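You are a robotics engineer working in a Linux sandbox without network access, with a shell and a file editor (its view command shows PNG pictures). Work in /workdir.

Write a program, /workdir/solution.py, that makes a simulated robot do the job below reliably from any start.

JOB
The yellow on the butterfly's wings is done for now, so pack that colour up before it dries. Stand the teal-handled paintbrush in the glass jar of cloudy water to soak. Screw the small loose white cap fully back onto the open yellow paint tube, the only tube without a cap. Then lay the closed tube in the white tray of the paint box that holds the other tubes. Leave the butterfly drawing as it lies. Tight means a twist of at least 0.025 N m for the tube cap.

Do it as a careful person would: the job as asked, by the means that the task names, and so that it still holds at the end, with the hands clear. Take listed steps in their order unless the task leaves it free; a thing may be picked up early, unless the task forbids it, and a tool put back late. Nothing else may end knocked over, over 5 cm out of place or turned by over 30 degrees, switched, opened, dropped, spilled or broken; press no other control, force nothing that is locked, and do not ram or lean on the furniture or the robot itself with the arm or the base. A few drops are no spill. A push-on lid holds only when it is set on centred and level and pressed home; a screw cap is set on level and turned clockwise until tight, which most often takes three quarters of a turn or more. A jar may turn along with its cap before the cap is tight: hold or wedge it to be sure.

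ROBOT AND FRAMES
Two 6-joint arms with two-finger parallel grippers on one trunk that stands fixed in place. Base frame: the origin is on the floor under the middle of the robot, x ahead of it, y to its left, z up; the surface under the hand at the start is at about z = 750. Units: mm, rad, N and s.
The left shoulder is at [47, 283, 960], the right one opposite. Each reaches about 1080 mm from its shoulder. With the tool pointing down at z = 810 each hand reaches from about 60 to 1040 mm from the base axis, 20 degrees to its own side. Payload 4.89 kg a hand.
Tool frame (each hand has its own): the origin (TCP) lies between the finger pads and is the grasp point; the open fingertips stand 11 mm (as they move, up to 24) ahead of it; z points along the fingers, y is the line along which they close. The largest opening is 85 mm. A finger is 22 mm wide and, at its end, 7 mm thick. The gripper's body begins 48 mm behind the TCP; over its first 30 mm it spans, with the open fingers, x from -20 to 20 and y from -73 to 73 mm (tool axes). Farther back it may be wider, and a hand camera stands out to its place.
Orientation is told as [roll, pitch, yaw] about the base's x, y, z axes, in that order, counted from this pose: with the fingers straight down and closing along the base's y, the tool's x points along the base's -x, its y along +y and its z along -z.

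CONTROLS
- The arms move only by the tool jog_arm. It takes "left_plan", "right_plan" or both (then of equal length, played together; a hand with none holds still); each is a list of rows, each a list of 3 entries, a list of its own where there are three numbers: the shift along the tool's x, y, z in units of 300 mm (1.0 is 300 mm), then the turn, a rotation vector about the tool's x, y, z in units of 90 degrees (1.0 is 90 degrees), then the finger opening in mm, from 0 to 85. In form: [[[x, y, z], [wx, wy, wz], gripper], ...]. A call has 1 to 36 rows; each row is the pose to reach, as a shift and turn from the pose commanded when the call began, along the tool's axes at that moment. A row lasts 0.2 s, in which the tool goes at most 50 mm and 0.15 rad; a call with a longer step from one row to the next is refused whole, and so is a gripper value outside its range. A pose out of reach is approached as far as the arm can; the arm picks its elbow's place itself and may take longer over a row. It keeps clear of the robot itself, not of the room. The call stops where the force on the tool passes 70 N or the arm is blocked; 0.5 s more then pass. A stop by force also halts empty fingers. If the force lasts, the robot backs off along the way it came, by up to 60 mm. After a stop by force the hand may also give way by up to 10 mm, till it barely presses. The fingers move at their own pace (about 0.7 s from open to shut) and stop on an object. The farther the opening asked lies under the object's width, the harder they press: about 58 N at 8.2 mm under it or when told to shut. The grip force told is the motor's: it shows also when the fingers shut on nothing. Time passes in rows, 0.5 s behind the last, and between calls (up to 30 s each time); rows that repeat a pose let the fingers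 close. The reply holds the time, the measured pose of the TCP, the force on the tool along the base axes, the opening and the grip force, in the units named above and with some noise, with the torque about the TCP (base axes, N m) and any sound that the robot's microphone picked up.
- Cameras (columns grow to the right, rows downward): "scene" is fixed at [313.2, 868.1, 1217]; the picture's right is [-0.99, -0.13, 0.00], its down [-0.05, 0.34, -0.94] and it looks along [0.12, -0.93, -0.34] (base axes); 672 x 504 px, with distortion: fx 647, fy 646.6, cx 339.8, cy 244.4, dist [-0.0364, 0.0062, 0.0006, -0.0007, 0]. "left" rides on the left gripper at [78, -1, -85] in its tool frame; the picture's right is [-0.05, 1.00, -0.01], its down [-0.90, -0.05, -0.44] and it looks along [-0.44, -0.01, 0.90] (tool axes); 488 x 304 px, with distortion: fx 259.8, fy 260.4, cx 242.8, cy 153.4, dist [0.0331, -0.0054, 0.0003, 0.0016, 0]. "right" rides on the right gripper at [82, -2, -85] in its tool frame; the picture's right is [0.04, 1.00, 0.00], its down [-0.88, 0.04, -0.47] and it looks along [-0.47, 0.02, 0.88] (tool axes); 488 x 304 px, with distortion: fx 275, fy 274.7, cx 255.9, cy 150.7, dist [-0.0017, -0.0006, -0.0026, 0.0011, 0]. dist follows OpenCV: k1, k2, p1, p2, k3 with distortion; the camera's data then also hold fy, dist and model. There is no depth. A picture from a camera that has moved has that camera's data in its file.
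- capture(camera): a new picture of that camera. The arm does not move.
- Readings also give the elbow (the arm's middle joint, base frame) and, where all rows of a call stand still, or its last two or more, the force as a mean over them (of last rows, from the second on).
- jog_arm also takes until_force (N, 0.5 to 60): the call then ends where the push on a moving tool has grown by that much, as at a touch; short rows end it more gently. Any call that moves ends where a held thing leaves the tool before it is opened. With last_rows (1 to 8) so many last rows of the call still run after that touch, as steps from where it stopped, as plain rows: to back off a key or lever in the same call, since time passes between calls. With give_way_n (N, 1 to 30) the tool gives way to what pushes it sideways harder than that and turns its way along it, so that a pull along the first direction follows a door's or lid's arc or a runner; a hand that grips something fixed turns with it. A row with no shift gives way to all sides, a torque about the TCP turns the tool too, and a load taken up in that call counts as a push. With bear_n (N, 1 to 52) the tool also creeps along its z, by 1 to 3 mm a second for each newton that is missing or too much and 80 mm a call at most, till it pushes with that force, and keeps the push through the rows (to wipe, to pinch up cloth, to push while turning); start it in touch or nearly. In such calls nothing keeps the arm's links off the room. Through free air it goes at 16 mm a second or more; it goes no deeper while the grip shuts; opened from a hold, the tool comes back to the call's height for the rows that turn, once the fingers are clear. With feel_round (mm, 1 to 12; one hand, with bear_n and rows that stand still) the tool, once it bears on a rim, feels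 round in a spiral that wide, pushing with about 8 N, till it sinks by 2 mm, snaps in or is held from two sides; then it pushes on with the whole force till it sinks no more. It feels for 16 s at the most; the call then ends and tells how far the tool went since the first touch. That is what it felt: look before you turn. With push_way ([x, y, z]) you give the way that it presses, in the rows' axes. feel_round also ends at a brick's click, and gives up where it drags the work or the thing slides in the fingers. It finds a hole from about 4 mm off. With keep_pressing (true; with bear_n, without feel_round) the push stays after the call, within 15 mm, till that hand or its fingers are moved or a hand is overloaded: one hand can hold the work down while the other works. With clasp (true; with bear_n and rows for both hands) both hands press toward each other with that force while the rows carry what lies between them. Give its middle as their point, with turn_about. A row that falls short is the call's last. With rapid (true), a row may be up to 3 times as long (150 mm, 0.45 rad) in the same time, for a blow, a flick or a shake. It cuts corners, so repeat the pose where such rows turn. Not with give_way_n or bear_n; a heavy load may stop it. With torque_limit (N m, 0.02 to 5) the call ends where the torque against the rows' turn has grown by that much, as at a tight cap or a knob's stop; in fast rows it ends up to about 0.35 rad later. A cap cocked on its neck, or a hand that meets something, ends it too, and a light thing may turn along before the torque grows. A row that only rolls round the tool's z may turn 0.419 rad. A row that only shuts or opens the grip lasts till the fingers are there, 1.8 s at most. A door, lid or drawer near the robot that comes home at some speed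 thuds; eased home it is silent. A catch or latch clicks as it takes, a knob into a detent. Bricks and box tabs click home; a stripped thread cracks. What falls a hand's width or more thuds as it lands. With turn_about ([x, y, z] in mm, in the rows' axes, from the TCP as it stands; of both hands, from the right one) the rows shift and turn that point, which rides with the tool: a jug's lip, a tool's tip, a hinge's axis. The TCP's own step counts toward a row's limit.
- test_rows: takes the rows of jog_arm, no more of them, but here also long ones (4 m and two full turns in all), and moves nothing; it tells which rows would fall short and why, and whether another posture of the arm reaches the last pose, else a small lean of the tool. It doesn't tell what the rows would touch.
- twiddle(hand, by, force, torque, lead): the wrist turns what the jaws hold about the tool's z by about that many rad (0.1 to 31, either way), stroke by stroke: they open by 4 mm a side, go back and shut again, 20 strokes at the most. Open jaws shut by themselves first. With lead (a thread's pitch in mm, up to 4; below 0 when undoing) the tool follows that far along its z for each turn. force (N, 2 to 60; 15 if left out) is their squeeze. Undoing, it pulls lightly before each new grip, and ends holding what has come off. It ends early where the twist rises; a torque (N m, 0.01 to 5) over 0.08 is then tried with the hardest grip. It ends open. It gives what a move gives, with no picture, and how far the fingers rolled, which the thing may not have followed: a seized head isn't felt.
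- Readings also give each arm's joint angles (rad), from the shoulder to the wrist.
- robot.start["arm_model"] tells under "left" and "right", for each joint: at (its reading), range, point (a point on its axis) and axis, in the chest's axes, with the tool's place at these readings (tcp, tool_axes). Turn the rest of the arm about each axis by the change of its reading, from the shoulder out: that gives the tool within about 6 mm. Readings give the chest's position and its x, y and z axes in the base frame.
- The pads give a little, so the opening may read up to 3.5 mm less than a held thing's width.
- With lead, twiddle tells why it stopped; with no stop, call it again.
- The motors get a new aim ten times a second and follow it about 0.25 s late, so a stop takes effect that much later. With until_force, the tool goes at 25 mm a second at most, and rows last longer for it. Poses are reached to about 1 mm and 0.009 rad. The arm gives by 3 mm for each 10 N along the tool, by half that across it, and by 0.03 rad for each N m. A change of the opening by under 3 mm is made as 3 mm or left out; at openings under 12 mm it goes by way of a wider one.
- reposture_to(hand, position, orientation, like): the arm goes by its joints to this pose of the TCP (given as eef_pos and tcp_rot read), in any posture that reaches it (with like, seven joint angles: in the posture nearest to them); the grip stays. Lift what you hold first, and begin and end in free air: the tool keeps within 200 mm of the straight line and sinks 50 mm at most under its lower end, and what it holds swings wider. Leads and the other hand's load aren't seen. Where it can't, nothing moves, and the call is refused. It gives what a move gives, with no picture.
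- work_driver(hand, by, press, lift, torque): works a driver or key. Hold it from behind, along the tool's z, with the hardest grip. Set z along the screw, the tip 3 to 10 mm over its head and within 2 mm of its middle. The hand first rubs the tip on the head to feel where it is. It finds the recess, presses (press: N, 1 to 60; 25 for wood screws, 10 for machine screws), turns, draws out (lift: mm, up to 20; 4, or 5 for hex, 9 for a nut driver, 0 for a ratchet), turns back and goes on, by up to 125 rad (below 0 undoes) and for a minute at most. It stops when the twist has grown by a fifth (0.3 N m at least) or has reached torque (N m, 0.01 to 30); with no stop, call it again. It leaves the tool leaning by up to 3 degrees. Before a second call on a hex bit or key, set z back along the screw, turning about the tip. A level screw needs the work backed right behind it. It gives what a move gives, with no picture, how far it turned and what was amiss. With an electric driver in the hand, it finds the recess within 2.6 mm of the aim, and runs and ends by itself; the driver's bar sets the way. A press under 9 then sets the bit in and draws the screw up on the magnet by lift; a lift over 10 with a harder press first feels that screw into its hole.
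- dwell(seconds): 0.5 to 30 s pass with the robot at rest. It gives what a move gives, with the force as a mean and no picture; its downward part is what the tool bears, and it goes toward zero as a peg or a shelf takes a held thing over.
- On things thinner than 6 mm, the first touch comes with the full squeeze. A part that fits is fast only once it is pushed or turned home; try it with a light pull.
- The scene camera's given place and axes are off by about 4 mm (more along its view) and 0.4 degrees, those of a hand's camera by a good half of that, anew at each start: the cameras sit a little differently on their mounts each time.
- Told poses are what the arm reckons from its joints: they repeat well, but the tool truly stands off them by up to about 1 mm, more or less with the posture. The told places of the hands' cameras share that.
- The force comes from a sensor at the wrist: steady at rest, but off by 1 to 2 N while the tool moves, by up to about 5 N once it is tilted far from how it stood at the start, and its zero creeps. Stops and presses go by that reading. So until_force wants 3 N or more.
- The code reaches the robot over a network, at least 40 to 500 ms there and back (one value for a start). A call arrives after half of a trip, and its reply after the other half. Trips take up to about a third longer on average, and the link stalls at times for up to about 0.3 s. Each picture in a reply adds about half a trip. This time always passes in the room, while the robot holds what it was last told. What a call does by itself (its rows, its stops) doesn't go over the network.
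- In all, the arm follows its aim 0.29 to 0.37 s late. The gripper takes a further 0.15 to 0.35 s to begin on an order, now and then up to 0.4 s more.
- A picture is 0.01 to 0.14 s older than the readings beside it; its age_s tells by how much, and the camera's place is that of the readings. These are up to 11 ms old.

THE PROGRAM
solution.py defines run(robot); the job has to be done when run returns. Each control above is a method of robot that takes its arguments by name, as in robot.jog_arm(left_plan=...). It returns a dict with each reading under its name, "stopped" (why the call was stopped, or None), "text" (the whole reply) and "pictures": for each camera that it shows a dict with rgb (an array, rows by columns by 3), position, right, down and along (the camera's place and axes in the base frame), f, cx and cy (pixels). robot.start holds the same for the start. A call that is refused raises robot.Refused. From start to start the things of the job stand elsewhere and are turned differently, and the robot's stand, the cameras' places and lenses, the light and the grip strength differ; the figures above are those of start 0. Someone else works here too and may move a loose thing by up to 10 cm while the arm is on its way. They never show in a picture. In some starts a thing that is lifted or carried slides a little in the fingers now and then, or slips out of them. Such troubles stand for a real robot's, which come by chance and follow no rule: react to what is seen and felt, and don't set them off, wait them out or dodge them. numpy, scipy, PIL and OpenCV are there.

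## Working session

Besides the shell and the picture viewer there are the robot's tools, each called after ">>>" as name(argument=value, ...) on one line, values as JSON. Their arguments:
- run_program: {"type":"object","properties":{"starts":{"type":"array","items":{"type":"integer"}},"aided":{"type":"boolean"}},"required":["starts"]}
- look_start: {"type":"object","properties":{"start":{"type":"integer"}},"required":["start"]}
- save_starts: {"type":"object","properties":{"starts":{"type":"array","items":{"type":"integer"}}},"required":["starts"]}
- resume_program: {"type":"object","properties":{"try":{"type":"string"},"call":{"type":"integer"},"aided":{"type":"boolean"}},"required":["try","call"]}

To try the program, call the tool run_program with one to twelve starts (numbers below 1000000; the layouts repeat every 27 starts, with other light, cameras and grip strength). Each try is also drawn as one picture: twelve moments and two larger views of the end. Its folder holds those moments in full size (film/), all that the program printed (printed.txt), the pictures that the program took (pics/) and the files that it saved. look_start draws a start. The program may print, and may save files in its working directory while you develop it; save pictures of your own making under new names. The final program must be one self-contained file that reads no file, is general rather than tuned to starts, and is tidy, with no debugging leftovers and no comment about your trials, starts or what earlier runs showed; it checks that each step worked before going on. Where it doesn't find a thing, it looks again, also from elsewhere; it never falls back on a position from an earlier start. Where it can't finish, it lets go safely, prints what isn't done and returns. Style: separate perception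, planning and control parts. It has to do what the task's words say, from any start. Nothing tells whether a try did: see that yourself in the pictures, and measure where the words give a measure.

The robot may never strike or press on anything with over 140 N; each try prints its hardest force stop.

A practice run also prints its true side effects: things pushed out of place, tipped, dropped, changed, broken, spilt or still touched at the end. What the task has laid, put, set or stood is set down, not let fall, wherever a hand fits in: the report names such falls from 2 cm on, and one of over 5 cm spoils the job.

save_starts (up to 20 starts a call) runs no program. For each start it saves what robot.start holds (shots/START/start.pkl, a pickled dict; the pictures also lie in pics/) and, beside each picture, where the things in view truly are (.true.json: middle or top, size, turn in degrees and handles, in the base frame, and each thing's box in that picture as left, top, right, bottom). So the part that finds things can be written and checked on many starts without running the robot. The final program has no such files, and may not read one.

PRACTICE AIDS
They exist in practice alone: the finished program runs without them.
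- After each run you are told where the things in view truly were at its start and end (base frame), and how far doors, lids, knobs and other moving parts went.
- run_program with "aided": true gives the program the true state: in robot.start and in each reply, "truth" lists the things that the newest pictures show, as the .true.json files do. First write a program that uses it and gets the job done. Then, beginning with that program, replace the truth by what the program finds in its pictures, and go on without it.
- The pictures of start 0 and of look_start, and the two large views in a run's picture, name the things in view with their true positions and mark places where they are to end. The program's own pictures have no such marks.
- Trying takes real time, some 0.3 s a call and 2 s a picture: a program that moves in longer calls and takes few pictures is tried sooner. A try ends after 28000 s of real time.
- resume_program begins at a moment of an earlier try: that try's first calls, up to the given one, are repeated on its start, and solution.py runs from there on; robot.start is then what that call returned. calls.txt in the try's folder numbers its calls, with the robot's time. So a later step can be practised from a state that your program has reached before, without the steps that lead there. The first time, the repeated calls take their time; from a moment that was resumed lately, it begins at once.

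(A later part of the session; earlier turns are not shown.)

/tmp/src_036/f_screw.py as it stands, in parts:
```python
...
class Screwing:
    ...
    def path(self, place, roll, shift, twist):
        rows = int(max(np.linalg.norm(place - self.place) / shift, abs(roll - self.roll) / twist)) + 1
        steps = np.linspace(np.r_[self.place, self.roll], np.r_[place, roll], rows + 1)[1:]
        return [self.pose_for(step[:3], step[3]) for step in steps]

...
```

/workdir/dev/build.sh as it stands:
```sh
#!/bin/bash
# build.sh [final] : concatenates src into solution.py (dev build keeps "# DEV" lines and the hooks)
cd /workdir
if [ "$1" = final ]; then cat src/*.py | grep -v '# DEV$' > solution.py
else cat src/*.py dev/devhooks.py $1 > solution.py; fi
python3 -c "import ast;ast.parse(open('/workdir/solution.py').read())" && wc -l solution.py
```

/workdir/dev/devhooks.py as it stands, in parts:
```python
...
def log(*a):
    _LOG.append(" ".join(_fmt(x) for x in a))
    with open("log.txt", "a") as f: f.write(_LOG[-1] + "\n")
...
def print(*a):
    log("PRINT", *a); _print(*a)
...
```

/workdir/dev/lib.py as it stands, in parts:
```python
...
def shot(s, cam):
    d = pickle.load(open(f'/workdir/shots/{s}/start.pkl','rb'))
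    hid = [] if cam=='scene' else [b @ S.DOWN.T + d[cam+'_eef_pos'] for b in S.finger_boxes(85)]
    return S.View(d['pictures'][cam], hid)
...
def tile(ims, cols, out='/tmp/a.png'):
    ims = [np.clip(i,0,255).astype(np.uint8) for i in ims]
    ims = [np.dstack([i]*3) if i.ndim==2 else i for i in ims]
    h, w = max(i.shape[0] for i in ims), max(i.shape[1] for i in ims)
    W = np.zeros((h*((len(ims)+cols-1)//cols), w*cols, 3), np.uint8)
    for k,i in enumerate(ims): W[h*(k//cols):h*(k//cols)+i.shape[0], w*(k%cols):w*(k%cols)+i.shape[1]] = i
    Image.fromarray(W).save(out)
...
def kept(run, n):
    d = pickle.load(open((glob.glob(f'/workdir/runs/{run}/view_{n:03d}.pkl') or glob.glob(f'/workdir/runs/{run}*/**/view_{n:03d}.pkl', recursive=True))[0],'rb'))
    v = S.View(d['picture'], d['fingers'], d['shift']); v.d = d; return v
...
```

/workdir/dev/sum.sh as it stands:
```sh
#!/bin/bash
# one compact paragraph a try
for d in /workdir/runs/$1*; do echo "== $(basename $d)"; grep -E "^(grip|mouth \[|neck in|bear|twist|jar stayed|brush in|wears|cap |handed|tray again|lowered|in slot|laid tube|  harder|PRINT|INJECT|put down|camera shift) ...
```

>>> run_program(starts=[17,19,21], aided=true)

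```text
start 17: the program ran to its end; ended at 566 s after 310 calls; force stops 0; side effects: none; picture: runs/037_start17/film.png
truly, at the start (base frame, mm): teal paintbrush middle [553.0, 207.0, 753.0], turned -2.0 degrees; water jar middle [472.0, 471.0, 796.0], turned 70.0 degrees; lemon yellow paint tube middle [493.0, -42.0, 754.0], turned -95.0 degrees; moulded tube tray middle [880.0, -367.0, 757.0], turned -94.0 degrees; butterfly drawing middle [816.0, -130.0, 750.0], its own corners [[675.0, -16.0, 751.0], [661.0, -225.0, 751.0], [957.0, -245.0, 751.0], [971.0, -36.0, 751.0]], 100% lying open; tube cap middle [506.0, -135.0, 756.0], turned -75.0 degrees; eraser middle [632.0, 137.0, 755.0], turned -110.0 degrees; paint-stained palette middle [681.0, -362.0, 758.0], turned -57.0 degrees; colour test sheet middle [726.0, 275.0, 750.0], its own corners [[618.0, 344.0, 751.0], [625.0, 196.0, 751.0], [835.0, 206.0, 751.0], [828.0, 354.0, 751.0]], 100% lying open
truly, at the end (base frame, mm): teal paintbrush middle [470.0, 493.0, 837.0], turned 8.0 degrees; water jar middle [472.0, 471.0, 796.0], turned 70.0 degrees; lemon yellow paint tube middle [928.0, -297.0, 760.0], turned 86.0 degrees; moulded tube tray middle [880.0, -367.0, 757.0], turned -94.0 degrees; butterfly drawing middle [816.0, -130.0, 750.0], its own corners [[675.0, -16.0, 751.0], [661.0, -225.0, 751.0], [957.0, -245.0, 751.0], [971.0, -36.0, 751.0]], 100% lying open; paint-stained palette middle [681.0, -362.0, 758.0], turned -57.0 degrees; colour test sheet middle [726.0, 275.0, 750.0], its own corners [[618.0, 344.0, 751.0], [625.0, 196.0, 751.0], [835.0, 206.0, 751.0], [828.0, 354.0, 751.0]], 100% lying open; eraser middle [632.0, 137.0, 755.0], turned -110.0 degrees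; ruler middle [764.0, 461.0, 751.0], turned 17.0 degrees; mixing dish middle [732.0, -544.0, 760.0], turned -69.0 degrees
The cap is tight: it holds a twist of 0.132 N m.

start 19: the program ran to its end; ended at 1019 s after 511 calls; force stops 0; side effects: water jar was pushed out of place; picture: runs/037_start19/film.png
truly, at the start (base frame, mm): teal paintbrush middle [522.0, 207.0, 756.0], turned -2.0 degrees; water jar middle [406.0, 249.0, 799.0], turned -89.0 degrees; lemon yellow paint tube middle [464.0, -41.0, 757.0], turned -93.0 degrees; moulded tube tray middle [856.0, -363.0, 760.0], turned -93.0 degrees; butterfly drawing middle [789.0, -127.0, 753.0], its own corners [[647.0, -14.0, 754.0], [635.0, -224.0, 754.0], [931.0, -241.0, 754.0], [943.0, -31.0, 754.0]], 100% lying open; eraser middle [579.0, 161.0, 758.0], turned -88.0 degrees; paint-stained palette middle [666.0, -359.0, 761.0], turned -84.0 degrees; tube cap middle [782.0, -304.0, 762.0], turned 87.0 degrees; tube cap middle [784.0, -287.0, 762.0], turned 87.0 degrees; tube cap middle [781.0, -321.0, 762.0], turned 87.0 degrees; tube cap middle [780.0, -338.0, 762.0], turned 87.0 degrees; tube cap middle [779.0, -355.0, 762.0], turned 87.0 degrees; tube cap middle [779.0, -372.0, 762.0], turned 87.0 degrees; colour test sheet middle [695.0, 277.0, 753.0], its own corners [[586.0, 345.0, 754.0], [594.0, 198.0, 754.0], [804.0, 209.0, 754.0], [796.0, 357.0, 754.0]], 100% lying open; scarlet lake paint tube middle [818.0, -306.0, 762.0], turned 87.0 degrees; crimson lake paint tube middle [820.0, -289.0, 762.0], turned 87.0 degrees
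truly, at the end (base frame, mm): teal paintbrush middle [522.0, 207.0, 756.0], turned -2.0 degrees; water jar middle [457.0, 394.0, 799.0], turned -69.0 degrees; lemon yellow paint tube middle [329.0, -40.0, 757.0], turned -96.0 degrees; moulded tube tray middle [856.0, -363.0, 760.0], turned -93.0 degrees; butterfly drawing middle [789.0, -127.0, 753.0], its own corners [[647.0, -14.0, 754.0], [635.0, -224.0, 754.0], [931.0, -241.0, 754.0], [943.0, -31.0, 754.0]], 100% lying open; paint-stained palette middle [666.0, -359.0, 761.0], turned -84.0 degrees; tube cap middle [485.0, -135.0, 759.0], turned -39.0 degrees; eraser middle [579.0, 161.0, 758.0], turned -88.0 degrees; colour test sheet middle [695.0, 277.0, 753.0], its own corners [[586.0, 345.0, 754.0], [594.0, 198.0, 754.0], [804.0, 209.0, 754.0], [796.0, 357.0, 754.0]], 100% lying open; mixing dish middle [695.0, -548.0, 763.0], turned -73.0 degrees; tube cap middle [776.0, -406.0, 762.0], turned 87.0 degrees; tube cap middle [777.0, -389.0, 762.0], turned 87.0 degrees; tube cap middle [776.0, -423.0, 762.0], turned 87.0 degrees; tube cap middle [779.0, -372.0, 762.0], turned 87.0 degrees; tube cap middle [779.0, -355.0, 762.0], turned 87.0 degrees; tube cap middle [780.0, -338.0, 762.0], turned 87.0 degrees
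Setback: the jar is nowhere to be seen.
Setback: the jar is nowhere to be seen.
Setback: the jar is nowhere to be seen.
Setback: the jar is nowhere to be seen.
Setback: the jar is nowhere to be seen.
Setback: the jar is nowhere to be seen.
Setback: the jar is nowhere to be seen.
Not done: the brush does not stand in the jar.
Setback: the cap is no longer where it was seen.
Setback: the tube is no longer where it was seen.
Setback: the tube is no longer where it was seen.
Setback: the tube is no longer where it was seen.
Setback: the tube is no longer where it was seen.
Setback: the cap is nowhere to be seen.
Setback: the cap is nowhere to be seen.
Not done: the tube is not closed, and not in its tray.

start 21: the program ran to its end; ended at 798 s after 397 calls; force stops 0; side effects: none; picture: runs/037_start21/film.png
truly, at the start (base frame, mm): teal paintbrush middle [571.0, 255.0, 748.0], turned -2.0 degrees; water jar middle [479.0, 367.0, 791.0], turned -126.0 degrees; lemon yellow paint tube middle [512.0, 9.0, 750.0], turned -90.0 degrees; moulded tube tray middle [904.0, -315.0, 752.0], turned -93.0 degrees; butterfly drawing middle [838.0, -80.0, 745.0], its own corners [[696.0, 33.0, 746.0], [684.0, -176.0, 746.0], [980.0, -193.0, 746.0], [992.0, 16.0, 746.0]], 100% lying open; tube cap middle [518.0, -81.0, 751.0], turned -91.0 degrees; eraser middle [705.0, 200.0, 751.0], turned -89.0 degrees; colour test sheet middle [744.0, 325.0, 745.0], its own corners [[635.0, 393.0, 746.0], [643.0, 245.0, 746.0], [853.0, 257.0, 746.0], [845.0, 404.0, 746.0]], 100% lying open; paint-stained palette middle [702.0, -318.0, 754.0], turned -94.0 degrees; sketching pencil middle [768.0, 134.0, 749.0], turned -98.0 degrees
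truly, at the end (base frame, mm): teal paintbrush middle [475.0, 390.0, 833.0], turned 2.0 degrees; water jar middle [479.0, 367.0, 791.0], turned -126.0 degrees; lemon yellow paint tube middle [513.0, 9.0, 750.0], turned -90.0 degrees; moulded tube tray middle [904.0, -315.0, 752.0], turned -93.0 degrees; butterfly drawing middle [838.0, -80.0, 745.0], its own corners [[696.0, 33.0, 746.0], [684.0, -176.0, 746.0], [980.0, -193.0, 746.0], [992.0, 16.0, 746.0]], 100% lying open; mixing dish middle [667.0, -484.0, 756.0], turned -61.0 degrees; paint-stained palette middle [702.0, -318.0, 754.0], turned -94.0 degrees; colour test sheet middle [744.0, 325.0, 745.0], its own corners [[635.0, 393.0, 746.0], [643.0, 245.0, 746.0], [853.0, 257.0, 746.0], [845.0, 404.0, 746.0]], 100% lying open; tube cap middle [518.0, -81.0, 751.0], turned -91.0 degrees; eraser middle [705.0, 200.0, 751.0], turned -89.0 degrees
Setback: the jar is no longer where it was seen.
Setback: the tube is no longer where it was seen.
Setback: the tube is no longer where it was seen.
Setback: the cap is no longer where it was seen.
Setback: the tube is no longer where it was seen.
Setback: the tube is no longer where it was seen.
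Setback: the tube is no longer where it was seen.
Setback: the cap is no longer where it was seen.
Not done: the tube is not closed, and not in its tray.
```

```bash
cd /workdir && dev/build.sh final && grep -h "^gain" runs/037_*/log.txt; python - <<'E'
import sys; sys.path.insert(0,'/workdir/dev')
from lib import *; import re
T=[]
for run in ('037_start17','037_start19','037_start21'):
    txt=open(f'/workdir/runs/{run}/log.txt').read()
    L=[int(n) for n in re.findall(r'\[(\d+) picture left',txt)]; R=[int(n) for n in re.findall(r'\[(\d+) picture right',txt)]
    for n in (L[0],R[0],R[1],R[2]):
        v=kept(run,n); print(run,n,np.median(v.rgb[40:160,120:360],axis=(0,1)),(v.rgb[...,0]>250).mean().round(2),(v.rgb.min(2)>245).mean().round(2))
        T.append(cv2.resize(v.rgb,(366,228),interpolation=cv2.INTER_AREA))
tile(T,4)
E
```

```text
1729 solution.py
gain left 1.41
gain right 1.01
gain left 1.87
gain right 1.41
gain left 1.57
gain right 1.65
037_start17 2 [255. 242. 225.] 0.65 0.19
037_start17 37 [255. 224. 199.] 0.71 0.09
037_start17 39 [252. 218. 191.] 0.64 0.05
037_start17 41 [255. 255. 228.] 0.8 0.13
037_start19 2 [255. 255. 203.] 0.82 0.14
037_start19 115 [255. 202. 164.] 0.75 0.09
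037_start19 117 [219. 165. 125.] 0.56 0.0
037_start19 119 [255. 229. 179.] 0.84 0.01
037_start21 2 [255. 236. 180.] 0.65 0.05
037_start21 75 [255. 221. 178.] 0.8 0.09
037_start21 77 [231. 190. 140.] 0.6 0.01
037_start21 79 [255. 233. 181.] 0.84 0.01
```

View /tmp/a.png

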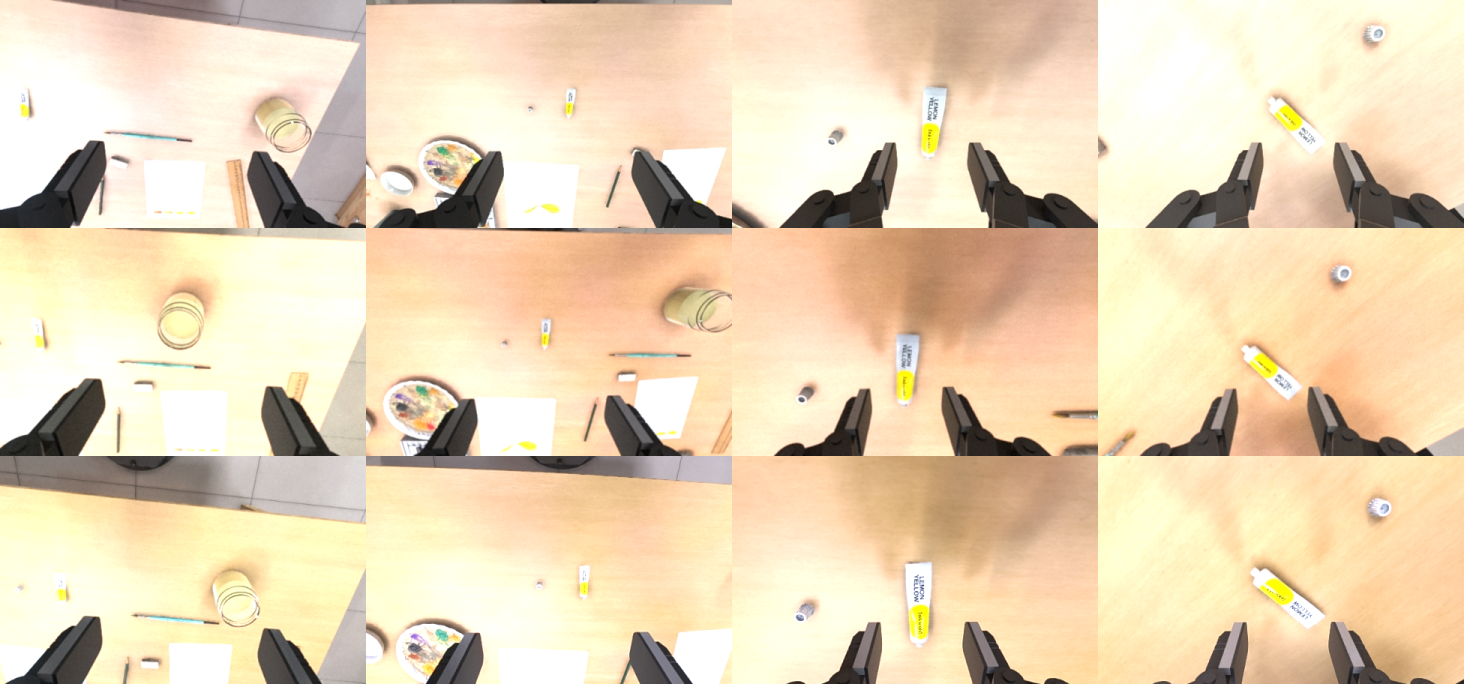

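>>> save_starts(starts=[1000,1001,1002,1003,1004,1005,1006,1007,1008,1009,1010,1011,1012,1013,1014,1015,1016,1017,1018,1019])

```text
shots/1000: start.pkl, pics/000_scene.true.json, pics/000_right.true.json, pics/000_left.true.json
shots/1001: start.pkl, pics/000_scene.true.json, pics/000_right.true.json, pics/000_left.true.json
shots/1002: start.pkl, pics/000_scene.true.json, pics/000_right.true.json, pics/000_left.true.json
shots/1003: start.pkl, pics/000_scene.true.json, pics/000_right.true.json, pics/000_left.true.json
shots/1004: start.pkl, pics/000_scene.true.json, pics/000_right.true.json, pics/000_left.true.json
shots/1005: start.pkl, pics/000_scene.true.json, pics/000_right.true.json, pics/000_left.true.json
shots/1006: start.pkl, pics/000_scene.true.json, pics/000_right.true.json, pics/000_left.true.json
shots/1007: start.pkl, pics/000_scene.true.json, pics/000_right.true.json, pics/000_left.true.json
shots/1008: start.pkl, pics/000_scene.true.json, pics/000_right.true.json, pics/000_left.true.json
shots/1009: start.pkl, pics/000_scene.true.json, pics/000_right.true.json, pics/000_left.true.json
shots/1010: start.pkl, pics/000_scene.true.json, pics/000_right.true.json, pics/000_left.true.json
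shots/1011: start.pkl, pics/000_scene.true.json, pics/000_right.true.json, pics/000_left.true.json
shots/1012: start.pkl, pics/000_scene.true.json, pics/000_right.true.json, pics/000_left.true.json
shots/1013: start.pkl, pics/000_scene.true.json, pics/000_right.true.json, pics/000_left.true.json
shots/1014: start.pkl, pics/000_scene.true.json, pics/000_right.true.json, pics/000_left.true.json
shots/1015: start.pkl, pics/000_scene.true.json, pics/000_right.true.json, pics/000_left.true.json
shots/1016: start.pkl, pics/000_scene.true.json, pics/000_right.true.json, pics/000_left.true.json
shots/1017: start.pkl, pics/000_scene.true.json, pics/000_right.true.json, pics/000_left.true.json
shots/1018: start.pkl, pics/000_scene.true.json, pics/000_right.true.json, pics/000_left.true.json
shots/1019: start.pkl, pics/000_scene.true.json, pics/000_right.true.json, pics/000_left.true.json
```

>>> save_starts(starts=[1020,1021,1022,1023,1024,1025,1026,1027,1028,1029,1030,1031,1032,1033,1034,1035,1036,1037,1038,1039])

```text
shots/1020: start.pkl, pics/000_scene.true.json, pics/000_right.true.json, pics/000_left.true.json
shots/1021: start.pkl, pics/000_scene.true.json, pics/000_right.true.json, pics/000_left.true.json
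shots/1022: start.pkl, pics/000_scene.true.json, pics/000_right.true.json, pics/000_left.true.json
shots/1023: start.pkl, pics/000_scene.true.json, pics/000_right.true.json, pics/000_left.true.json
shots/1024: start.pkl, pics/000_scene.true.json, pics/000_right.true.json, pics/000_left.true.json
shots/1025: start.pkl, pics/000_scene.true.json, pics/000_right.true.json, pics/000_left.true.json
shots/1026: start.pkl, pics/000_scene.true.json, pics/000_right.true.json, pics/000_left.true.json
shots/1027: start.pkl, pics/000_scene.true.json, pics/000_right.true.json, pics/000_left.true.json
shots/1028: start.pkl, pics/000_scene.true.json, pics/000_right.true.json, pics/000_left.true.json
shots/1029: start.pkl, pics/000_scene.true.json, pics/000_right.true.json, pics/000_left.true.json
shots/1030: start.pkl, pics/000_scene.true.json, pics/000_right.true.json, pics/000_left.true.json
shots/1031: start.pkl, pics/000_scene.true.json, pics/000_right.true.json, pics/000_left.true.json
shots/1032: start.pkl, pics/000_scene.true.json, pics/000_right.true.json, pics/000_left.true.json
shots/1033: start.pkl, pics/000_scene.true.json, pics/000_right.true.json, pics/000_left.true.json
shots/1034: start.pkl, pics/000_scene.true.json, pics/000_right.true.json, pics/000_left.true.json
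shots/1035: start.pkl, pics/000_scene.true.json, pics/000_right.true.json, pics/000_left.true.json
shots/1036: start.pkl, pics/000_scene.true.json, pics/000_right.true.json, pics/000_left.true.json
shots/1037: start.pkl, pics/000_scene.true.json, pics/000_right.true.json, pics/000_left.true.json
shots/1038: start.pkl, pics/000_scene.true.json, pics/000_right.true.json, pics/000_left.true.json
shots/1039: start.pkl, pics/000_scene.true.json, pics/000_right.true.json, pics/000_left.true.json
```

>>> save_starts(starts=[1040,1041,1042,1043,1044,1045,1046,1047,1048,1049,1050,1051,1052,1053,1054,1055,1056,1057,1058,1059])

```text
shots/1040: start.pkl, pics/000_scene.true.json, pics/000_right.true.json, pics/000_left.true.json
shots/1041: start.pkl, pics/000_scene.true.json, pics/000_right.true.json, pics/000_left.true.json
shots/1042: start.pkl, pics/000_scene.true.json, pics/000_right.true.json, pics/000_left.true.json
shots/1043: start.pkl, pics/000_scene.true.json, pics/000_right.true.json, pics/000_left.true.json
shots/1044: start.pkl, pics/000_scene.true.json, pics/000_right.true.json, pics/000_left.true.json
shots/1045: start.pkl, pics/000_scene.true.json, pics/000_right.true.json, pics/000_left.true.json
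shots/1046: start.pkl, pics/000_scene.true.json, pics/000_right.true.json, pics/000_left.true.json
shots/1047: start.pkl, pics/000_scene.true.json, pics/000_right.true.json, pics/000_left.true.json
shots/1048: start.pkl, pics/000_scene.true.json, pics/000_right.true.json, pics/000_left.true.json
shots/1049: start.pkl, pics/000_scene.true.json, pics/000_right.true.json, pics/000_left.true.json
shots/1050: start.pkl, pics/000_scene.true.json, pics/000_right.true.json, pics/000_left.true.json
shots/1051: start.pkl, pics/000_scene.true.json, pics/000_right.true.json, pics/000_left.true.json
shots/1052: start.pkl, pics/000_scene.true.json, pics/000_right.true.json, pics/000_left.true.json
shots/1053: start.pkl, pics/000_scene.true.json, pics/000_right.true.json, pics/000_left.true.json
shots/1054: start.pkl, pics/000_scene.true.json, pics/000_right.true.json, pics/000_left.true.json
shots/1055: start.pkl, pics/000_scene.true.json, pics/000_right.true.json, pics/000_left.true.json
shots/1056: start.pkl, pics/000_scene.true.json, pics/000_right.true.json, pics/000_left.true.json
shots/1057: start.pkl, pics/000_scene.true.json, pics/000_right.true.json, pics/000_left.true.json
shots/1058: start.pkl, pics/000_scene.true.json, pics/000_right.true.json, pics/000_left.true.json
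shots/1059: start.pkl, pics/000_scene.true.json, pics/000_right.true.json, pics/000_left.true.json
```

>>> save_starts(starts=[1060,1061,1062,1063,1064,1065,1066,1067,1068,1069,1070,1071,1072,1073,1074,1075,1076,1077,1078,1079])

```text
shots/1060: start.pkl, pics/000_scene.true.json, pics/000_right.true.json, pics/000_left.true.json
shots/1061: start.pkl, pics/000_scene.true.json, pics/000_right.true.json, pics/000_left.true.json
shots/1062: start.pkl, pics/000_scene.true.json, pics/000_right.true.json, pics/000_left.true.json
shots/1063: start.pkl, pics/000_scene.true.json, pics/000_right.true.json, pics/000_left.true.json
shots/1064: start.pkl, pics/000_scene.true.json, pics/000_right.true.json, pics/000_left.true.json
shots/1065: start.pkl, pics/000_scene.true.json, pics/000_right.true.json, pics/000_left.true.json
shots/1066: start.pkl, pics/000_scene.true.json, pics/000_right.true.json, pics/000_left.true.json
shots/1067: start.pkl, pics/000_scene.true.json, pics/000_right.true.json, pics/000_left.true.json
shots/1068: start.pkl, pics/000_scene.true.json, pics/000_right.true.json, pics/000_left.true.json
shots/1069: start.pkl, pics/000_scene.true.json, pics/000_right.true.json, pics/000_left.true.json
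shots/1070: start.pkl, pics/000_scene.true.json, pics/000_right.true.json, pics/000_left.true.json
shots/1071: start.pkl, pics/000_scene.true.json, pics/000_right.true.json, pics/000_left.true.json
shots/1072: start.pkl, pics/000_scene.true.json, pics/000_right.true.json, pics/000_left.true.json
shots/1073: start.pkl, pics/000_scene.true.json, pics/000_right.true.json, pics/000_left.true.json
shots/1074: start.pkl, pics/000_scene.true.json, pics/000_right.true.json, pics/000_left.true.json
shots/1075: start.pkl, pics/000_scene.true.json, pics/000_right.true.json, pics/000_left.true.json
shots/1076: start.pkl, pics/000_scene.true.json, pics/000_right.true.json, pics/000_left.true.json
shots/1077: start.pkl, pics/000_scene.true.json, pics/000_right.true.json, pics/000_left.true.json
shots/1078: start.pkl, pics/000_scene.true.json, pics/000_right.true.json, pics/000_left.true.json
shots/1079: start.pkl, pics/000_scene.true.json, pics/000_right.true.json, pics/000_left.true.json
```

```bash
cd /workdir && cat > dev/expo.py <<'E'
import glob, cv2, numpy as np
R={}
for d in sorted(glob.glob('/workdir/runs/*/pics'))+sorted(glob.glob('/workdir/shots/*/pics')):
    s=d.split('/')[-2].split('start')[-1]
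    for c in ('left','right'):
        im=cv2.imread(f'{d}/000_{c}.png') if s.isdigit() and (s,c) not in R and glob.glob(f'{d}/000_{c}.png') else None
        if im is None: continue
        p=im[:170].reshape(-1,3)[:,::-1].astype(float); l=np.log(p+12); cool=l[:,2]-l[:,0]
        wood=(cool<np.percentile(cool,40))&(p[:,0]>90)
        R[s,c]=(np.median(p[wood],axis=0).astype(int).tolist(), round(float((p[wood,0]>250).mean()),2), round(float((p[wood,1]>250).mean()),2))
print(len(R))
for c in ('left','right'):
    L=[(k[0],*v) for k,v in R.items() if k[1]==c]
    print(c,'bright'); [print('  ',x) for x in sorted(L,key=lambda x:-(x[1][0]+x[1][1]))[:9]]
    print(c,'dark',[x[:2] for x in sorted(L,key=lambda x:sum(x[1]))[:3]])
    print(c,'cast',[x[:2] for x in sorted(L,key=lambda x:x[1][2]/x[1][0])[:2]+sorted(L,key=lambda x:-x[1][2]/x[1][0])[:2]])
E
python dev/expo.py
```

```text
274
left bright
   ('1040', [247, 215, 175], 0.33, 0.0)
   ('1029', [245, 212, 178], 0.37, 0.0)
   ('1003', [239, 210, 177], 0.05, 0.0)
   ('27', [247, 197, 177], 0.43, 0.0)
   ('23', [235, 207, 153], 0.0, 0.0)
   ('25', [240, 192, 179], 0.18, 0.0)
   ('59', [238, 189, 162], 0.17, 0.0)
   ('1068', [236, 191, 153], 0.09, 0.0)
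   ('58', [233, 193, 165], 0.02, 0.0)
left dark [('1007', [137, 115, 97]), ('1052', [143, 117, 91]), ('39', [136, 125, 93])]
left cast [('1039', [195, 159, 108]), ('1060', [235, 174, 138]), ('1026', [168, 162, 151]), ('1067', [207, 188, 180])]
right bright
   ('17', [255, 245, 212], 0.92, 0.22)
   ('1068', [254, 216, 168], 0.73, 0.0)
   ('1056', [228, 202, 127], 0.0, 0.0)
   ('25', [223, 203, 175], 0.0, 0.0)
   ('1001', [228, 198, 157], 0.01, 0.0)
   ('1036', [213, 208, 174], 0.0, 0.0)
   ('1047', [222, 191, 140], 0.0, 0.0)
   ('1004', [225, 187, 174], 0.01, 0.0)
   ('1019', [218, 193, 140], 0.02, 0.0)
right dark [('1003', [-9223372036854775808, -9223372036854775808, -9223372036854775808]), ('1035', [139, 128, 91]), ('28', [144, 116, 99])]
right cast [('1056', [228, 202, 127]), ('1028', [188, 158, 110]), ('1003', [-9223372036854775808, -9223372036854775808, -9223372036854775808]), ('1062', [139, 132, 131])]
numpy/_core/fromnumeric.py:3860: RuntimeWarning: Mean of empty slice.
  return _methods._mean(a, axis=axis, dtype=dtype,
numpy/_core/_methods.py:136: RuntimeWarning: invalid value encountered in divide
  ret = um.true_divide(
/workdir/dev/expo.py:10: RuntimeWarning: invalid value encountered in cast
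  R[s,c]=(np.median(p[wood],axis=0).astype(int).tolist(), round(float((p[wood,0]>250).mean()),2), round(float((p[wood,1]>250).mean()),2))
/workdir/dev/expo.py:10: RuntimeWarning: Mean of empty slice.
  R[s,c]=(np.median(p[wood],axis=0).astype(int).tolist(), round(float((p[wood,0]>250).mean()),2), round(float((p[wood,1]>250).mean()),2))
numpy/_core/_methods.py:144: RuntimeWarning: invalid value encountered in scalar divide
  ret = ret.dtype.type(ret / rcount)
```

```bash
cd /workdir && dev/build.sh
```

```text
1811 solution.py
```

>>> run_program(starts=[1003,1040,1068,1062,1029])

```text
start 1003: the program ran to its end; ended at 465 s after 222 calls; force stops 0; side effects: none; picture: runs/042_start1003/film.png
truly, at the start (base frame, mm): teal paintbrush middle [538.0, 237.0, 756.0], turned 3.0 degrees; water jar middle [414.0, 106.0, 798.0], turned 10.0 degrees; lemon yellow paint tube middle [495.0, -16.0, 757.0], turned -90.0 degrees; moulded tube tray middle [910.0, -307.0, 759.0], turned -89.0 degrees; butterfly drawing middle [826.0, -77.0, 753.0], its own corners [[676.0, 25.0, 753.0], [680.0, -185.0, 753.0], [977.0, -179.0, 753.0], [973.0, 30.0, 753.0]], 100% lying open; eraser middle [649.0, 203.0, 758.0], turned -112.0 degrees; sketching pencil middle [740.0, 131.0, 756.0], turned -93.0 degrees; colour test sheet middle [702.0, 319.0, 753.0], its own corners [[588.0, 379.0, 753.0], [608.0, 232.0, 753.0], [816.0, 260.0, 753.0], [796.0, 406.0, 753.0]], 100% lying open; paint-stained palette middle [712.0, -325.0, 761.0], turned -77.0 degrees; tube cap middle [502.0, -125.0, 758.0], turned -88.0 degrees; tube cap middle [832.0, -254.0, 762.0], turned 91.0 degrees; tube cap middle [832.0, -271.0, 762.0], turned 91.0 degrees; tube cap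 middle [833.0, -236.0, 762.0], turned 91.0 degrees; tube cap middle [833.0, -288.0, 762.0], turned 91.0 degrees; tube cap middle [833.0, -305.0, 762.0], turned 91.0 degrees; tube cap middle [834.0, -322.0, 762.0], turned 91.0 degrees
truly, at the end (base frame, mm): teal paintbrush middle [403.0, 126.0, 840.0], turned 59.0 degrees; water jar middle [414.0, 106.0, 798.0], turned 10.0 degrees; lemon yellow paint tube middle [495.0, -16.0, 757.0], turned -90.0 degrees; moulded tube tray middle [910.0, -307.0, 759.0], turned -89.0 degrees; butterfly drawing middle [826.0, -77.0, 753.0], its own corners [[676.0, 25.0, 753.0], [680.0, -185.0, 753.0], [977.0, -179.0, 753.0], [973.0, 30.0, 753.0]], 100% lying open; tube cap middle [502.0, -125.0, 758.0], turned -88.0 degrees; colour test sheet middle [702.0, 319.0, 753.0], its own corners [[588.0, 379.0, 753.0], [608.0, 232.0, 753.0], [816.0, 260.0, 753.0], [796.0, 406.0, 753.0]], 100% lying open; eraser middle [649.0, 203.0, 758.0], turned -112.0 degrees; paint-stained palette middle [712.0, -325.0, 761.0], turned -77.0 degrees; ruler middle [706.0, 498.0, 754.0], turned 14.0 degrees; mixing dish middle [722.0, -497.0, 763.0], turned -65.0 degrees
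Setback: the tube is nowhere to be seen.
Setback: the tube is nowhere to be seen.
Setback: the tube is nowhere to be seen.
Setback: the tube is nowhere to be seen.
Setback: the tube is nowhere to be seen.
Setback: the tube is nowhere to be seen.
Setback: the tube is nowhere to be seen.
Not done: the tube is not closed, and not in its tray.

start 1040: the program ran to its end; ended at 503 s after 263 calls; force stops 0; side effects: none; picture: runs/042_start1040/film.png
truly, at the start (base frame, mm): teal paintbrush middle [487.0, 229.0, 751.0], turned -3.0 degrees; water jar middle [330.0, 427.0, 793.0], turned 2.0 degrees; lemon yellow paint tube middle [426.0, -15.0, 752.0], turned -91.0 degrees; moulded tube tray middle [812.0, -346.0, 754.0], turned -94.0 degrees; butterfly drawing middle [749.0, -110.0, 748.0], its own corners [[608.0, 6.0, 748.0], [593.0, -204.0, 748.0], [889.0, -225.0, 748.0], [905.0, -16.0, 748.0]], 100% lying open; paint-stained palette middle [621.0, -342.0, 756.0], turned -114.0 degrees; tube cap middle [741.0, -269.0, 757.0], turned 86.0 degrees; tube cap middle [739.0, -286.0, 757.0], turned 86.0 degrees; tube cap middle [737.0, -303.0, 757.0], turned 86.0 degrees; tube cap middle [737.0, -320.0, 757.0], turned 86.0 degrees; tube cap middle [735.0, -337.0, 757.0], turned 86.0 degrees; tube cap middle [422.0, -119.0, 753.0], turned -97.0 degrees; tube cap middle [735.0, -354.0, 757.0], turned 86.0 degrees; crimson lake paint tube middle [778.0, -272.0, 757.0], turned 86.0 degrees; scarlet lake paint tube middle [775.0, -289.0, 757.0], turned 86.0 degrees; burnt sienna paint tube middle [774.0, -306.0, 757.0], turned 86.0 degrees
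truly, at the end (base frame, mm): teal paintbrush middle [323.0, 449.0, 835.0], turned 26.0 degrees; water jar middle [330.0, 427.0, 793.0], turned 2.0 degrees; lemon yellow paint tube middle [860.0, -277.0, 756.0], turned 86.0 degrees; moulded tube tray middle [812.0, -346.0, 754.0], turned -94.0 degrees; butterfly drawing middle [749.0, -110.0, 748.0], its own corners [[608.0, 6.0, 748.0], [593.0, -204.0, 748.0], [889.0, -225.0, 748.0], [905.0, -16.0, 748.0]], 100% lying open; paint-stained palette middle [621.0, -342.0, 756.0], turned -114.0 degrees; mixing dish middle [591.0, -512.0, 758.0], turned -66.0 degrees; colour test sheet middle [661.0, 296.0, 748.0], its own corners [[553.0, 366.0, 748.0], [559.0, 218.0, 748.0], [769.0, 227.0, 748.0], [763.0, 374.0, 748.0]], 100% lying open; eraser middle [553.0, 167.0, 753.0], turned -98.0 degrees; tube cap middle [731.0, -388.0, 757.0], turned 86.0 degrees; tube cap middle [731.0, -405.0, 757.0], turned 86.0 degrees; tube cap middle [733.0, -371.0, 757.0], turned 86.0 degrees; tube cap middle [735.0, -354.0, 757.0], turned 86.0 degrees; ruler middle [683.0, 531.0, 749.0], turned 2.0 degrees; tube cap middle [735.0, -337.0, 757.0], turned 86.0 degrees; tube cap middle [737.0, -320.0, 757.0], turned 86.0 degrees
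The cap is tight: it holds a twist of 0.107 N m.

start 1068: the program ran to its end; ended at 439 s after 236 calls; force stops 0; side effects: none; picture: runs/042_start1068/film.png
truly, at the start (base frame, mm): teal paintbrush middle [539.0, 249.0, 755.0], turned 0.0 degrees; water jar middle [377.0, 291.0, 797.0], turned -140.0 degrees; lemon yellow paint tube middle [490.0, -3.0, 756.0], turned -93.0 degrees; moulded tube tray middle [892.0, -310.0, 758.0], turned -91.0 degrees; butterfly drawing middle [818.0, -77.0, 752.0], its own corners [[672.0, 32.0, 752.0], [667.0, -178.0, 752.0], [964.0, -185.0, 752.0], [968.0, 25.0, 752.0]], 100% lying open; paint-stained palette middle [689.0, -327.0, 760.0], turned -79.0 degrees; tube cap middle [495.0, -98.0, 757.0], turned -52.0 degrees; tube cap middle [815.0, -304.0, 760.0], turned 89.0 degrees; tube cap middle [816.0, -270.0, 760.0], turned 89.0 degrees; tube cap middle [816.0, -287.0, 760.0], turned 89.0 degrees; tube cap middle [817.0, -253.0, 760.0], turned 89.0 degrees; tube cap middle [816.0, -321.0, 760.0], turned 89.0 degrees; tube cap middle [815.0, -339.0, 760.0], turned 89.0 degrees; tube cap middle [818.0, -236.0, 760.0], turned 89.0 degrees; tube cap middle [814.0, -356.0, 760.0], turned 89.0 degrees; eraser middle [613.0, 179.0, 757.0], turned -104.0 degrees
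truly, at the end (base frame, mm): teal paintbrush middle [370.0, 313.0, 839.0], turned 15.0 degrees; water jar middle [377.0, 291.0, 797.0], turned -140.0 degrees; lemon yellow paint tube middle [937.0, -239.0, 760.0], turned 89.0 degrees; moulded tube tray middle [892.0, -310.0, 758.0], turned -91.0 degrees; butterfly drawing middle [818.0, -77.0, 752.0], its own corners [[672.0, 32.0, 752.0], [667.0, -178.0, 752.0], [964.0, -185.0, 752.0], [968.0, 25.0, 752.0]], 100% lying open; paint-stained palette middle [689.0, -327.0, 760.0], turned -79.0 degrees; eraser middle [613.0, 179.0, 757.0], turned -104.0 degrees; mixing dish middle [682.0, -513.0, 762.0], turned -36.0 degrees; colour test sheet middle [710.0, 324.0, 752.0], its own corners [[598.0, 389.0, 752.0], [612.0, 241.0, 752.0], [821.0, 260.0, 752.0], [807.0, 408.0, 752.0]], 100% lying open; ruler middle [697.0, 495.0, 753.0], turned 4.0 degrees
The cap is tight: it holds a twist of 0.082 N m.

start 1062: the program ran to its end; ended at 457 s after 255 calls; force stops 0; side effects: none; picture: runs/042_start1062/film.png
truly, at the start (base frame, mm): teal paintbrush middle [518.0, 241.0, 744.0], turned -1.0 degrees; water jar middle [406.0, 258.0, 787.0], turned -24.0 degrees; lemon yellow paint tube middle [464.0, -8.0, 745.0], turned -93.0 degrees; moulded tube tray middle [858.0, -325.0, 748.0], turned -93.0 degrees; butterfly drawing middle [789.0, -91.0, 741.0], its own corners [[646.0, 21.0, 742.0], [636.0, -189.0, 742.0], [933.0, -202.0, 742.0], [942.0, 8.0, 742.0]], 100% lying open; colour test sheet middle [690.0, 313.0, 741.0], its own corners [[580.0, 379.0, 742.0], [590.0, 232.0, 742.0], [800.0, 246.0, 742.0], [790.0, 394.0, 742.0]], 100% lying open; eraser middle [592.0, 166.0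, 746.0], turned -29.0 degrees; sketching pencil middle [717.0, 122.0, 744.0], turned -97.0 degrees; stone paperweight middle [860.0, 374.0, 753.0], turned -135.0 degrees; ruler middle [689.0, 472.0, 742.0], turned 3.0 degrees; tube cap middle [470.0, -100.0, 747.0], turned -127.0 degrees; paint-stained palette middle [656.0, -323.0, 749.0], turned -147.0 degrees; stone paperweight middle [997.0, 356.0, 753.0], turned -67.0 degrees
truly, at the end (base frame, mm): teal paintbrush middle [400.0, 280.0, 828.0], turned 26.0 degrees; water jar middle [406.0, 258.0, 787.0], turned -24.0 degrees; lemon yellow paint tube middle [904.0, -254.0, 750.0], turned 91.0 degrees; moulded tube tray middle [858.0, -325.0, 748.0], turned -93.0 degrees; butterfly drawing middle [789.0, -91.0, 741.0], its own corners [[646.0, 21.0, 742.0], [636.0, -189.0, 742.0], [933.0, -202.0, 742.0], [942.0, 8.0, 742.0]], 100% lying open; paint-stained palette middle [656.0, -323.0, 749.0], turned -147.0 degrees; colour test sheet middle [690.0, 313.0, 741.0], its own corners [[580.0, 379.0, 742.0], [590.0, 232.0, 742.0], [800.0, 246.0, 742.0], [790.0, 394.0, 742.0]], 100% lying open; eraser middle [592.0, 166.0, 746.0], turned -29.0 degrees; ruler middle [689.0, 472.0, 742.0], turned 3.0 degrees; mixing dish middle [729.0, -505.0, 751.0], turned -47.0 degrees; cotton rag middle [629.0, -649.0, 746.0], its own corners [[548.0, -604.0, 741.0], [545.0, -708.0, 761.0], [692.0, -656.0, 755.0], [711.0, -584.0, 742.0]], 53% lying open; tube cap middle [779.0, -387.0, 750.0], turned 87.0 degrees; tube cap middle [779.0, -370.0, 750.0], turned 87.0 degrees; tube cap middle [780.0, -352.0, 750.0], turned 87.0 degrees
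The cap is tight: it holds a twist of 0.127 N m.

start 1029: the program ran to its end; ended at 553 s after 305 calls; force stops 0; side effects: none; picture: runs/042_start1029/film.png
truly, at the start (base frame, mm): teal paintbrush middle [517.0, 318.0, 759.0], turned -172.0 degrees; water jar middle [411.0, 272.0, 801.0], turned -175.0 degrees; lemon yellow paint tube middle [480.0, 64.0, 760.0], turned -86.0 degrees; moulded tube tray middle [909.0, -208.0, 763.0], turned -86.0 degrees; butterfly drawing middle [814.0, 18.0, 756.0], its own corners [[659.0, 113.0, 757.0], [673.0, -97.0, 757.0], [969.0, -77.0, 757.0], [955.0, 133.0, 757.0]], 100% lying open; tube cap middle [498.0, -47.0, 762.0], turned -47.0 degrees; paint-stained palette middle [707.0, -231.0, 764.0], turned -79.0 degrees; tube cap middle [829.0, -158.0, 765.0], turned 94.0 degrees; tube cap middle [829.0, -141.0, 765.0], turned 94.0 degrees; tube cap middle [830.0, -175.0, 765.0], turned 94.0 degrees; tube cap middle [831.0, -192.0, 765.0], turned 94.0 degrees; tube cap middle [832.0, -209.0, 765.0], turned 94.0 degrees; tube cap middle [834.0, -226.0, 765.0], turned 94.0 degrees; tube cap middle [835.0, -243.0, 765.0], turned 94.0 degrees; tube cap middle [835.0, -260.0, 765.0], turned 94.0 degrees; scarlet lake paint tube middle [865.0, -156.0, 765.0], turned 94.0 degrees
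truly, at the end (base frame, mm): teal paintbrush middle [404.0, 294.0, 843.0], turned 169.0 degrees; water jar middle [411.0, 272.0, 801.0], turned -175.0 degrees; lemon yellow paint tube middle [947.0, -130.0, 767.0], turned 104.0 degrees; moulded tube tray middle [909.0, -208.0, 762.0], turned -86.0 degrees; butterfly drawing middle [814.0, 18.0, 756.0], its own corners [[659.0, 113.0, 757.0], [673.0, -97.0, 757.0], [969.0, -77.0, 757.0], [955.0, 133.0, 757.0]], 100% lying open; colour test sheet middle [670.0, 408.0, 756.0], its own corners [[554.0, 461.0, 757.0], [580.0, 316.0, 757.0], [787.0, 354.0, 757.0], [760.0, 499.0, 757.0]], 100% lying open; eraser middle [667.0, 275.0, 761.0], turned -72.0 degrees; mixing dish middle [726.0, -419.0, 766.0], turned -84.0 degrees; paint-stained palette middle [707.0, -231.0, 764.0], turned -79.0 degrees; ruler middle [630.0, 617.0, 757.0], turned 6.0 degrees; cotton rag middle [717.0, -555.0, 761.0], its own corners [[632.0, -519.0, 756.0], [641.0, -623.0, 776.0], [781.0, -554.0, 770.0], [792.0, -481.0, 757.0]], 53% lying open; sketching pencil middle [718.0, 221.0, 759.0], turned -91.0 degrees
The cap is tight: it holds a twist of 0.060 N m.
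```

```bash
cd /workdir; python - <<'E'
import sys; sys.path.insert(0,'/workdir/dev')
from lib import *; import re
T=[]
run='042_start1003'
txt=open(f'/workdir/runs/{run}/log.txt').read()
L=[int(n) for n in re.findall(r'\[(\d+) picture left',txt)]; R=[int(n) for n in re.findall(r'\[(\d+) picture right',txt)]
T.append(shot(1003,'right').rgb); T.append(shot(1003,'left').rgb)
for n in (L[0],R[0],R[1],R[2]):
    v=kept(run,n); print(run,n,np.median(v.rgb[40:160,120:360],axis=(0,1))); T.append(v.rgb)
tile(T,3)
E
grep -v "stops so far" runs/042_start1003/log.txt | grep -A14 -m1 "picture right" | cut -c1-150; dev/sum.sh 042 | grep -o "lowered.*"
```

```text
042_start1003 2 [240. 213. 184.]
042_start1003 38 [ 62. 255. 255.]
042_start1003 40 [ 54. 254. 255.]
042_start1003 42 [ 54. 253. 255.]
   [38 picture right]
tube fit 0.92 0.49 -60 0.63 0.00
survey tube <[494.8, -20.0, 752.9] 359.6d s=0.49>
   [40 picture right]
tube fit 0.93 0.49 0 1.58 0.00
close tube None
tube fit 0.89 0.40 90 0.53 0.00
survey tube <[673.5, -239.2, 752.9] 198.6d s=0.40>
   [42 picture right]
close tube None
survey tube None
   [44 picture right]
survey tube None
   [46 picture right]
tube fit 0.89 0.31 0 0.58 0.51
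lowered [-0.05, -0.53, 0.14] 16.10 4.80 [-0.5, -0.7, -0.3] 0.07;laid tube s=0.81;in slot 3.59 1.64 0.16;
lowered [-0.65, 0.45, -0.15] 15.60 6.10 [0.3, -0.2, 1.2] 0.00;laid tube s=0.82;in slot 2.67 2.11 -0.08;
lowered [-0.65, 0.4, -0.05] 15.60 7.10 [1.0, 0.1, 0.3] 0.00;laid tube s=0.84;in slot 1.16 0.94 0.02;
lowered [0.1, -0.27, 0.05] 15.60 5.00 [0.3, 1.2, -0.4] 0.00;laid tube s=0.82;in slot 1.27 0.49 0.03;
```

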